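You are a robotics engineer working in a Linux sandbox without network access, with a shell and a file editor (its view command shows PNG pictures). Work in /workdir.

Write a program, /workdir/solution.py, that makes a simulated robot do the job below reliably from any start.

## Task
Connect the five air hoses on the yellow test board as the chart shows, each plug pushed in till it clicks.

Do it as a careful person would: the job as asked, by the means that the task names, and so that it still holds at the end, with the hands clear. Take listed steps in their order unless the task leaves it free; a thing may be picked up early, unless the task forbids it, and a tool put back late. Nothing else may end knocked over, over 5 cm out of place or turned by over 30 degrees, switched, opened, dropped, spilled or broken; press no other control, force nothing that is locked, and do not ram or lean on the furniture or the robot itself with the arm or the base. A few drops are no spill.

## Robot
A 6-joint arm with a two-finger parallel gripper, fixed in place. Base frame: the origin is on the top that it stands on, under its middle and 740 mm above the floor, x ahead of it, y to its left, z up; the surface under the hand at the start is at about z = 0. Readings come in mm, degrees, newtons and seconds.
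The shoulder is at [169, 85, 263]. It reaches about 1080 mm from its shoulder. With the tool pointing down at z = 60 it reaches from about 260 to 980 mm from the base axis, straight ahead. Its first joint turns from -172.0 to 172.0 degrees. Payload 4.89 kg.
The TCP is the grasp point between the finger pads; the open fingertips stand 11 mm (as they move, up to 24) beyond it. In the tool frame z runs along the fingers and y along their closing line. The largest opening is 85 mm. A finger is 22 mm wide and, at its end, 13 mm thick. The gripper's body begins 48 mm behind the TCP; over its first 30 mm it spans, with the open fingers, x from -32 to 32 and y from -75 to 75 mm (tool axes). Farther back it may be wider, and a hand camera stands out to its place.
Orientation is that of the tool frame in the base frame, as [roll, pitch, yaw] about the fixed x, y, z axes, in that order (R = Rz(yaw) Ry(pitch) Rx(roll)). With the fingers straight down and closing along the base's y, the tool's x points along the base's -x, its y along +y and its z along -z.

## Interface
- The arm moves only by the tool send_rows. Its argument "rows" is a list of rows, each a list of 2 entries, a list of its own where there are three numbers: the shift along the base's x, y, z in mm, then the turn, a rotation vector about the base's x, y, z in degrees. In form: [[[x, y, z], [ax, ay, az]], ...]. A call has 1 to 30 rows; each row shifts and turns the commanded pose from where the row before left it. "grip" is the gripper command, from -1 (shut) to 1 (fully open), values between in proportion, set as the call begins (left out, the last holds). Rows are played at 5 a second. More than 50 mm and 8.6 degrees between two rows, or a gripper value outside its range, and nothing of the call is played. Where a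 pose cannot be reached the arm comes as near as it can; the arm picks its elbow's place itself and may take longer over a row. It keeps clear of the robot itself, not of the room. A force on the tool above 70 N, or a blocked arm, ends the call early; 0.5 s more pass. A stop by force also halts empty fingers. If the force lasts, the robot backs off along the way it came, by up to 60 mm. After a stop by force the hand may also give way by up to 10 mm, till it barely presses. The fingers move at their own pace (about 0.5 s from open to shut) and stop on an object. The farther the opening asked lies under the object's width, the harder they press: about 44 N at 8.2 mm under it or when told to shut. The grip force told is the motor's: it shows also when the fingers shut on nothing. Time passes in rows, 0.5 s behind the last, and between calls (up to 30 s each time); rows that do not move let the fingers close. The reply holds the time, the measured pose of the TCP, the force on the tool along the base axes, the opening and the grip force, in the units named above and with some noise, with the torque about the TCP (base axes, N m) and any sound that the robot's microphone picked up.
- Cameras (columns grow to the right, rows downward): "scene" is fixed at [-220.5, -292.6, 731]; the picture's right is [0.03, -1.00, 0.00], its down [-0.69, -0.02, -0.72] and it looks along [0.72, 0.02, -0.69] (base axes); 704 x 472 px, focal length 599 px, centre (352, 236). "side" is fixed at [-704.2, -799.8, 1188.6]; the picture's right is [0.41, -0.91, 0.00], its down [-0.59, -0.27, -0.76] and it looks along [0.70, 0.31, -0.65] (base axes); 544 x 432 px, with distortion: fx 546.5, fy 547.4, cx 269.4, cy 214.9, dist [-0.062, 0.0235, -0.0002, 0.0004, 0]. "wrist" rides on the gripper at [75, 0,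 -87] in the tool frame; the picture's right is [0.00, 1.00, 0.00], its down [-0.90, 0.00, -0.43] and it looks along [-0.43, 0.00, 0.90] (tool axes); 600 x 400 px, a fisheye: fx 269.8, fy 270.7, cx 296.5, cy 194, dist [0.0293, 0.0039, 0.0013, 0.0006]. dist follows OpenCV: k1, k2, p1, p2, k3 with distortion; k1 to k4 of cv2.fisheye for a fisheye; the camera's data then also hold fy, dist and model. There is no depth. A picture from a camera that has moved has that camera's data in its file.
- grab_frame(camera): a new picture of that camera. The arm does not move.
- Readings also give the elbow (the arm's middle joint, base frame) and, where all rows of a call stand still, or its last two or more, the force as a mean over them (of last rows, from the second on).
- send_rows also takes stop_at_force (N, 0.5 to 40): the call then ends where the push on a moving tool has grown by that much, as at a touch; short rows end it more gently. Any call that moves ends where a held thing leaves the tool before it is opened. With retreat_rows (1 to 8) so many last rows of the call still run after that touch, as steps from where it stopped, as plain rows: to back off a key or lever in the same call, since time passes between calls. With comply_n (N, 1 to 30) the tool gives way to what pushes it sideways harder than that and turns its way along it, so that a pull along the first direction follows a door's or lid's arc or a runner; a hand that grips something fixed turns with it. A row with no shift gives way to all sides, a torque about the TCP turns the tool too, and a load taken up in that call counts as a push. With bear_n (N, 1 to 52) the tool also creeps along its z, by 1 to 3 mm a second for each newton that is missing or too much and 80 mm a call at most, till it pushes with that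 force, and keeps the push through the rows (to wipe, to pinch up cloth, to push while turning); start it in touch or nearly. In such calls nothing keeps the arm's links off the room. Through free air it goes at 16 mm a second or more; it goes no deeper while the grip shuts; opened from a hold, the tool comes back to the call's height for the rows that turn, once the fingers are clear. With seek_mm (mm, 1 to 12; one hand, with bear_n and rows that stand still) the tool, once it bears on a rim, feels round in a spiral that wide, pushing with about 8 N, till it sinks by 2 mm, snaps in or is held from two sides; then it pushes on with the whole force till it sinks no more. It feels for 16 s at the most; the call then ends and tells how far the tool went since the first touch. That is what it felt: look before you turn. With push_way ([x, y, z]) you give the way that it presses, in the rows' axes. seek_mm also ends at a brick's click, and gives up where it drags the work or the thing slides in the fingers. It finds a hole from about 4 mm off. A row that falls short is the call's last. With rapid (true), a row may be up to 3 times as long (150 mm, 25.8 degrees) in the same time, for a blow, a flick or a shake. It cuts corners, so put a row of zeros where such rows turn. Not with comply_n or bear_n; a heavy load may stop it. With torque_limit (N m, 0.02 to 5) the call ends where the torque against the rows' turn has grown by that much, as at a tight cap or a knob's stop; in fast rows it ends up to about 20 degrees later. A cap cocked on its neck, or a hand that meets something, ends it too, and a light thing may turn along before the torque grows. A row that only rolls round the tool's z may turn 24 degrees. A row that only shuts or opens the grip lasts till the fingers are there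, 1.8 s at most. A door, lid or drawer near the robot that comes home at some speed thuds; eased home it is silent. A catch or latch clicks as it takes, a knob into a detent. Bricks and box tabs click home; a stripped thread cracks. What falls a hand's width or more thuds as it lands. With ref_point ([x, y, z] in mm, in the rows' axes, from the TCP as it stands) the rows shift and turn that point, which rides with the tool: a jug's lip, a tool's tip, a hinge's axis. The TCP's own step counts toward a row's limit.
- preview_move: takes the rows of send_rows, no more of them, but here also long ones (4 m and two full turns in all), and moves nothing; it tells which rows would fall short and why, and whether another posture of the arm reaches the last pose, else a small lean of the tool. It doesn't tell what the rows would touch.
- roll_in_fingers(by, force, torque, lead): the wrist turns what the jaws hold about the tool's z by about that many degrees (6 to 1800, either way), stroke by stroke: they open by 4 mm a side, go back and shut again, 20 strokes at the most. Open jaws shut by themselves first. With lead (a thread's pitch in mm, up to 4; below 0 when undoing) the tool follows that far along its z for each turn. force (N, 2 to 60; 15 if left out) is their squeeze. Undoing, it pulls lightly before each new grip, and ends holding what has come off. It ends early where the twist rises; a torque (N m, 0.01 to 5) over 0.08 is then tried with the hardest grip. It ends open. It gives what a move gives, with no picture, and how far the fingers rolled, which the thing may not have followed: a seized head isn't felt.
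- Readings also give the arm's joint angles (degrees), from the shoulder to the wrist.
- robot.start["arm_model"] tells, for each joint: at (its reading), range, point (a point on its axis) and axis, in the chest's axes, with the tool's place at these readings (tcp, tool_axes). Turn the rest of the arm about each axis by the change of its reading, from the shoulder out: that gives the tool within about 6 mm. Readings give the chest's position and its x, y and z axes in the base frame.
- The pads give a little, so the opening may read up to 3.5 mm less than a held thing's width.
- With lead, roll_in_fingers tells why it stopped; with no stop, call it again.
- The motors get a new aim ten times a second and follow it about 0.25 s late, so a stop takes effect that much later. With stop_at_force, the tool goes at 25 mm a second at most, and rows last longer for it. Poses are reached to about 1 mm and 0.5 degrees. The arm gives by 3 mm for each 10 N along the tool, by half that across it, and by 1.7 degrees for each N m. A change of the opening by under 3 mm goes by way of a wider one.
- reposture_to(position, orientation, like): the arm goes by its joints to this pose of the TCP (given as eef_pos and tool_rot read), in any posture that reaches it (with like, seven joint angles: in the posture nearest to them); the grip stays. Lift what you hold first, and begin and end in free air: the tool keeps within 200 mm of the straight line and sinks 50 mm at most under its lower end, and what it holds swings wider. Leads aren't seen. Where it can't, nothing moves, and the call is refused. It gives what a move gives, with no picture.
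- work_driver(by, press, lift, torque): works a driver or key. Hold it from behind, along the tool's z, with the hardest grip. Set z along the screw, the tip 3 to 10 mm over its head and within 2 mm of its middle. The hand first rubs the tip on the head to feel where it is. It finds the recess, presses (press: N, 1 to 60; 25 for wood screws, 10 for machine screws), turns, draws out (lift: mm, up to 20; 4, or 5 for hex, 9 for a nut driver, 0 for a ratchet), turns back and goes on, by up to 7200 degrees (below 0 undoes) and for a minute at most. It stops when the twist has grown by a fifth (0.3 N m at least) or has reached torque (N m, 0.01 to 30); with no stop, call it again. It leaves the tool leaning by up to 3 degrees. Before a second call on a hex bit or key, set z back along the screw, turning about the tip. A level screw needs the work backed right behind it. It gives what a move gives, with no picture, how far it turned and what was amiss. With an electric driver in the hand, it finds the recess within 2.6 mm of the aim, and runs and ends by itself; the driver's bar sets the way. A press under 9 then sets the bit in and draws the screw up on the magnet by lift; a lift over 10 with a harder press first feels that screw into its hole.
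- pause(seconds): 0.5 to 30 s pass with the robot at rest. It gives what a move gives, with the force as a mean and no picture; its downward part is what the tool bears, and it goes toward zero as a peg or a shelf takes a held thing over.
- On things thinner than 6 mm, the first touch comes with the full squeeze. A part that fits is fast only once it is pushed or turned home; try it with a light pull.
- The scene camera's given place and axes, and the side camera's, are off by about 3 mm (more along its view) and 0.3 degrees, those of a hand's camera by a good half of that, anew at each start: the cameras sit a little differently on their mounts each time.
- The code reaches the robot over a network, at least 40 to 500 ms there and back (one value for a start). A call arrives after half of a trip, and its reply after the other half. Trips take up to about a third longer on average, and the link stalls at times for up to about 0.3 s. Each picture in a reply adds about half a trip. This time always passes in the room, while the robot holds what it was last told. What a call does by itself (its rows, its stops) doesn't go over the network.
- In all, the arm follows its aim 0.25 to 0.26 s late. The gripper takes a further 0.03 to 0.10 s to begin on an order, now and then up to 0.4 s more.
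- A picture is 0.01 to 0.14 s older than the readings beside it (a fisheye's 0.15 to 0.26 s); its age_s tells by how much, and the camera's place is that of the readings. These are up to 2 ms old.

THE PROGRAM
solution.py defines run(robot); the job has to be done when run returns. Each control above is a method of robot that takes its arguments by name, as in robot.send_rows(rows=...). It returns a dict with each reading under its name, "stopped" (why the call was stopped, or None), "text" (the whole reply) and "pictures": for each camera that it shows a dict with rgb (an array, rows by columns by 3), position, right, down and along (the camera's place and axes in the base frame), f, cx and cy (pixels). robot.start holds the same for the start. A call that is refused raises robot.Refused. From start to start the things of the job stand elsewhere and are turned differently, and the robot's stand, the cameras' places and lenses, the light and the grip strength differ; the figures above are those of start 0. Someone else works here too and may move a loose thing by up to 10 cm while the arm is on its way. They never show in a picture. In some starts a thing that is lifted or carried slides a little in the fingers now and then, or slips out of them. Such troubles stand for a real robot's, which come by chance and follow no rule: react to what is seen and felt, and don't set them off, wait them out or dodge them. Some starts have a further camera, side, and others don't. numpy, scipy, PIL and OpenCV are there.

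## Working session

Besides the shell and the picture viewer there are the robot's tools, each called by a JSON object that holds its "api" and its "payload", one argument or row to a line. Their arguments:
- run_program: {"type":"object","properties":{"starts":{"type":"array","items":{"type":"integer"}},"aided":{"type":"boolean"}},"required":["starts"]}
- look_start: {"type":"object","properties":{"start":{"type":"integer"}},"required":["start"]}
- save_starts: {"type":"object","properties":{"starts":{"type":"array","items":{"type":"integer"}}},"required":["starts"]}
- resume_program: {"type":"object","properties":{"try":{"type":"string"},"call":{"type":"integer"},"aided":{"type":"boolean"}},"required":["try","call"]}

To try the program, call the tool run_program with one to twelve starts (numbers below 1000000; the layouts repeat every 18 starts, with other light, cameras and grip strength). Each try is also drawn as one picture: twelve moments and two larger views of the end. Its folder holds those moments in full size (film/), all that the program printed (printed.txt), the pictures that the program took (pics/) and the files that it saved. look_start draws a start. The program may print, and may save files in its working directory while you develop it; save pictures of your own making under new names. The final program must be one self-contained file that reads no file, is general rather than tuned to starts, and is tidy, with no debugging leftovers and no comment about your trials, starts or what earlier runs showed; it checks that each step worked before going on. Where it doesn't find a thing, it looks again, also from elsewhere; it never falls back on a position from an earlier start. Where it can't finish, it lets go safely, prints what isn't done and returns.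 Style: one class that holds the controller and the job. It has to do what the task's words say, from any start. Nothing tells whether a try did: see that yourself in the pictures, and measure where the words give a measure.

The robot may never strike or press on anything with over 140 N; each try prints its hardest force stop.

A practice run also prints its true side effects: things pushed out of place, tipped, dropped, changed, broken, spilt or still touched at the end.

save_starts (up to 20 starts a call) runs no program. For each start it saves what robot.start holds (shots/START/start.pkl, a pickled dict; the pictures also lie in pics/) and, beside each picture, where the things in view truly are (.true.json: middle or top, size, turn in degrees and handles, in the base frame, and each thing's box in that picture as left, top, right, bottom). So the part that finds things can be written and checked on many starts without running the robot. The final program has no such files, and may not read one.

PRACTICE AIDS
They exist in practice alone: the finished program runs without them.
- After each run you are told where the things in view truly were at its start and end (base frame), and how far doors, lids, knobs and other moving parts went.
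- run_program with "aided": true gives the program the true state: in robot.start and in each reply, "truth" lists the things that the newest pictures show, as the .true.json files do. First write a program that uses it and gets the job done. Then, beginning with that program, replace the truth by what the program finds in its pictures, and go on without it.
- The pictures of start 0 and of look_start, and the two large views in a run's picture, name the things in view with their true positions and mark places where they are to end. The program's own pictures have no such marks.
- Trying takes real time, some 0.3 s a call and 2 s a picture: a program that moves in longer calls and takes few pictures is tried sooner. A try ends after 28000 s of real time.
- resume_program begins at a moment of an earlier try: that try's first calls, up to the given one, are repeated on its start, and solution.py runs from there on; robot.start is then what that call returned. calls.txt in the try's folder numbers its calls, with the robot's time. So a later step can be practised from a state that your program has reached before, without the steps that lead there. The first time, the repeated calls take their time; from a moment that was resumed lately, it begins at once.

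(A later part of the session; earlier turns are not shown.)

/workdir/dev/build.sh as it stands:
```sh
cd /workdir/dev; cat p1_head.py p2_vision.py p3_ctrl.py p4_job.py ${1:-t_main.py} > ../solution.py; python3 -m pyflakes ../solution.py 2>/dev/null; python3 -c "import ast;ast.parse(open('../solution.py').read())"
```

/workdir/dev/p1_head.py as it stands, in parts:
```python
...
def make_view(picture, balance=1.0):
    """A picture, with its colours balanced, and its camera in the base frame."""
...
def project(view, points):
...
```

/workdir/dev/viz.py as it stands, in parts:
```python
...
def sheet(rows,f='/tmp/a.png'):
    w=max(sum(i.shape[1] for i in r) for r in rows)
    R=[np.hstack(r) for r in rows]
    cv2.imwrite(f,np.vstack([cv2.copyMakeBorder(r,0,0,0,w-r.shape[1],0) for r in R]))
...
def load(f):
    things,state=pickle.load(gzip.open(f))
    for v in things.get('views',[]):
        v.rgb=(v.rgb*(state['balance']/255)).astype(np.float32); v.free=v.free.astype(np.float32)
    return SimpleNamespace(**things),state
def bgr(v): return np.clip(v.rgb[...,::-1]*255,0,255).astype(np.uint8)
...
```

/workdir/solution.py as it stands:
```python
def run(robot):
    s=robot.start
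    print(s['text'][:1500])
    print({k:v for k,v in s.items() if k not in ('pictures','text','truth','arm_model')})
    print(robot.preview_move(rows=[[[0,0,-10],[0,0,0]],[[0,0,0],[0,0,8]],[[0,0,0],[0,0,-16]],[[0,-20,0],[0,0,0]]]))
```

{"api": "resume_program", "payload": {
  "try": "011_start3",
  "call": 135,
  "aided": true
}}

```text
start 3: the program ran to its end; ended at 321 s after 1 calls; force stops 1, the hardest at 70 N; side effects: none; picture: runs/013_start3/film.png
truly, at the start (base frame, mm): green air hose middle [130.0, 473.0, 5.0]; green hose plug middle [144.0, 283.0, 7.0], turned -96.0 degrees; green hose plug middle [105.0, 662.0, 14.0], turned -64.0 degrees; orange air hose middle [277.0, 543.0, 4.0]; orange hose plug middle [278.0, 351.0, 7.0], turned -96.0 degrees; orange hose plug middle [275.0, 733.0, 7.0], turned -94.0 degrees; yellow air hose middle [188.0, 523.0, 7.0]; yellow hose plug middle [187.0, 333.0, 7.0], turned -74.0 degrees; yellow hose plug middle [215.0, 712.0, 7.0], turned 79.0 degrees; red air hose middle [96.0, 571.0, 4.0]; red hose plug middle [85.0, 380.0, 7.0], turned -73.0 degrees; red hose plug middle [104.0, 762.0, 7.0], turned -112.0 degrees; blue air hose middle [187.0, 577.0, 4.0]; blue hose plug middle [221.0, 389.0, 7.0], turned -77.0 degrees; blue hose plug middle [135.0, 760.0, 7.0], turned -81.0 degrees; air plan chart middle [-242.0, 438.0, 133.0], turned 98.0 degrees
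truly, at the end (base frame, mm): green air hose middle [91.0, 557.0, 47.0]; green hose plug middle [7.0, 396.0, 60.0], turned 82.0 degrees; green hose plug middle [206.0, 701.0, 8.0], turned 44.0 degrees; orange air hose middle [277.0, 555.0, 4.0]; orange hose plug middle [281.0, 364.0, 7.0], turned -90.0 degrees; orange hose plug middle [274.0, 746.0, 7.0], turned -91.0 degrees; yellow air hose middle [55.0, 591.0, 110.0]; yellow hose plug middle [29.0, 480.0, 61.0], turned 140.0 degrees; yellow hose plug middle [144.0, 699.0, 17.0], turned 11.0 degrees; red air hose middle [96.0, 571.0, 4.0]; red hose plug middle [85.0, 380.0, 7.0], turned -78.0 degrees; red hose plug middle [104.0, 762.0, 7.0], turned -96.0 degrees; blue air hose middle [182.0, 577.0, 4.0]; blue hose plug middle [223.0, 390.0, 7.0], turned -73.0 degrees; blue hose plug middle [126.0, 759.0, 7.0], turned -69.0 degrees
 (row 3: the arm would meet the robot's body; short by 0.0 mm and 5.0 degrees; no clear posture reaches the last pose from here; it does with the tool turned by [-12.0, -9.0, 4.0] degrees about the base axes)", 'truth': [{'name': 'green air hose', 'centre': [91.0, 557.0, 47.0], 'corners': [[193.0, 688.0, 10.0], [193.0, 688.0, 10.0], [12.0, 413.0, 68.0], [12.0, 413.0, 68.0]], 'top_z': 80.0}, {'name': 'green hose plug', 'centre': [7.0, 396.0, 60.0], 'size': [14.0, 14.0, 42.0], 'yaw': 82.0, 'tilt': 66, 'foot_top_z': [45.0, 76.0]}, {'name': 'green hose plug', 'centre': [206.0, 701.0, 8.0], 'size': [14.0, 14.0, 42.0], 'yaw': 44.0, 'tilt': 84, 'foot_top_z': [-1.0, 17.0]}, {'name': 'orange air hose', 'centre': [277.0, 555.0, 4.0], 'corners': [[280.0, 383.0, 7.0], [274.0, 727.0, 7.0], [274.0, 727.0, 7.0], [280.0, 383.0, 7.0]], 'top_z': 7.0}, {'name': 'orange hose plug', 'centre': [281.0, 364.0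, 7.0], 'size': [14.0, 14.0, 42.0], 'yaw': -90.0, 'tilt': 90, 'foot_top_z': [0.0, 14.0]}, {'name': 'orange hose plug', 'centre': [274.0, 746.0, 7.0], 'size': [14.0, 14.0, 42.0], 'yaw': -91.0, 'tilt': 90, 'foot_top_z': [0.0, 14.0]}, {'name': 'yellow air hose', 'centre': [55.0, 591.0, 110.0], 'corners': [[132.0, 693.0, 30.0], [132.0, 693.0, 30.0], [26.0, 489.0, 122.0], [29.0, 480.0, 80.0]], 'top_z': 156.0}, {'name': 'yellow hose plug', 'centre': [29.0, 480.0, 61.0], 'size': [14.0, 14.0, 42.0], 'yaw': 140.0, 'tilt': 1, 'foot_top_z': [40.0, 82.0]}, {'name': 'yellow hose plug', 'centre': [144.0, 699.0, 17.0], 'size': [14.0, 14.0, 42.0], 'yaw': 11.0, 'tilt': 44, 'foot_top_z': [-4.0, 37.0]}, {'name': 'red air hose', 'centre': [96.0, 571.0, 4.0], 'corners': [[103.0, 743.0, 7.0], [103.0, 743.0, 7.0], [86.0, 399.0, 7.0], [86.0, 399.0, 7.0]], 'top_z': 7.0}, {'name': 'red hose plug', 'centre': [85.0, 380.0, 7.0], 'size': [14.0, 14.0, 42.0], 'yaw': -78.0, 'tilt': 90, 'foot_top_z': [0.0, 14.0]}, {'name': 'red hose plug', 'centre': [104.0, 762.0, 7.0], 'size': [14.0, 14.0, 42.0], 'yaw': -96.0, 'tilt': 90, 'foot_top_z': [0.0, 14.0]}, {'name': 'blue air hose', 'centre': [182.0, 577.0, 4.0], 'corners': [[220.0, 409.0, 7.0], [132.0, 741.0, 7.0], [132.0, 741.0, 7.0], [220.0, 409.0, 7.0]], 'top_z': 7.0}, {'name': 'blue hose plug', 'centre': [223.0, 390.0, 7.0], 'size': [14.0, 14.0, 42.0], 'yaw': -73.0, 'tilt': 90, 'foot_top_z': [0.0, 14.0]}, {'name': 'blue hose plug', 'centre': [126.0, 759.0, 7.0], 'size': [14.0, 14.0, 42.0], 'yaw': -69.0, 'tilt': 92, 'foot_top_z': [0.0, 15.0]}], 'pictures': {}}
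```

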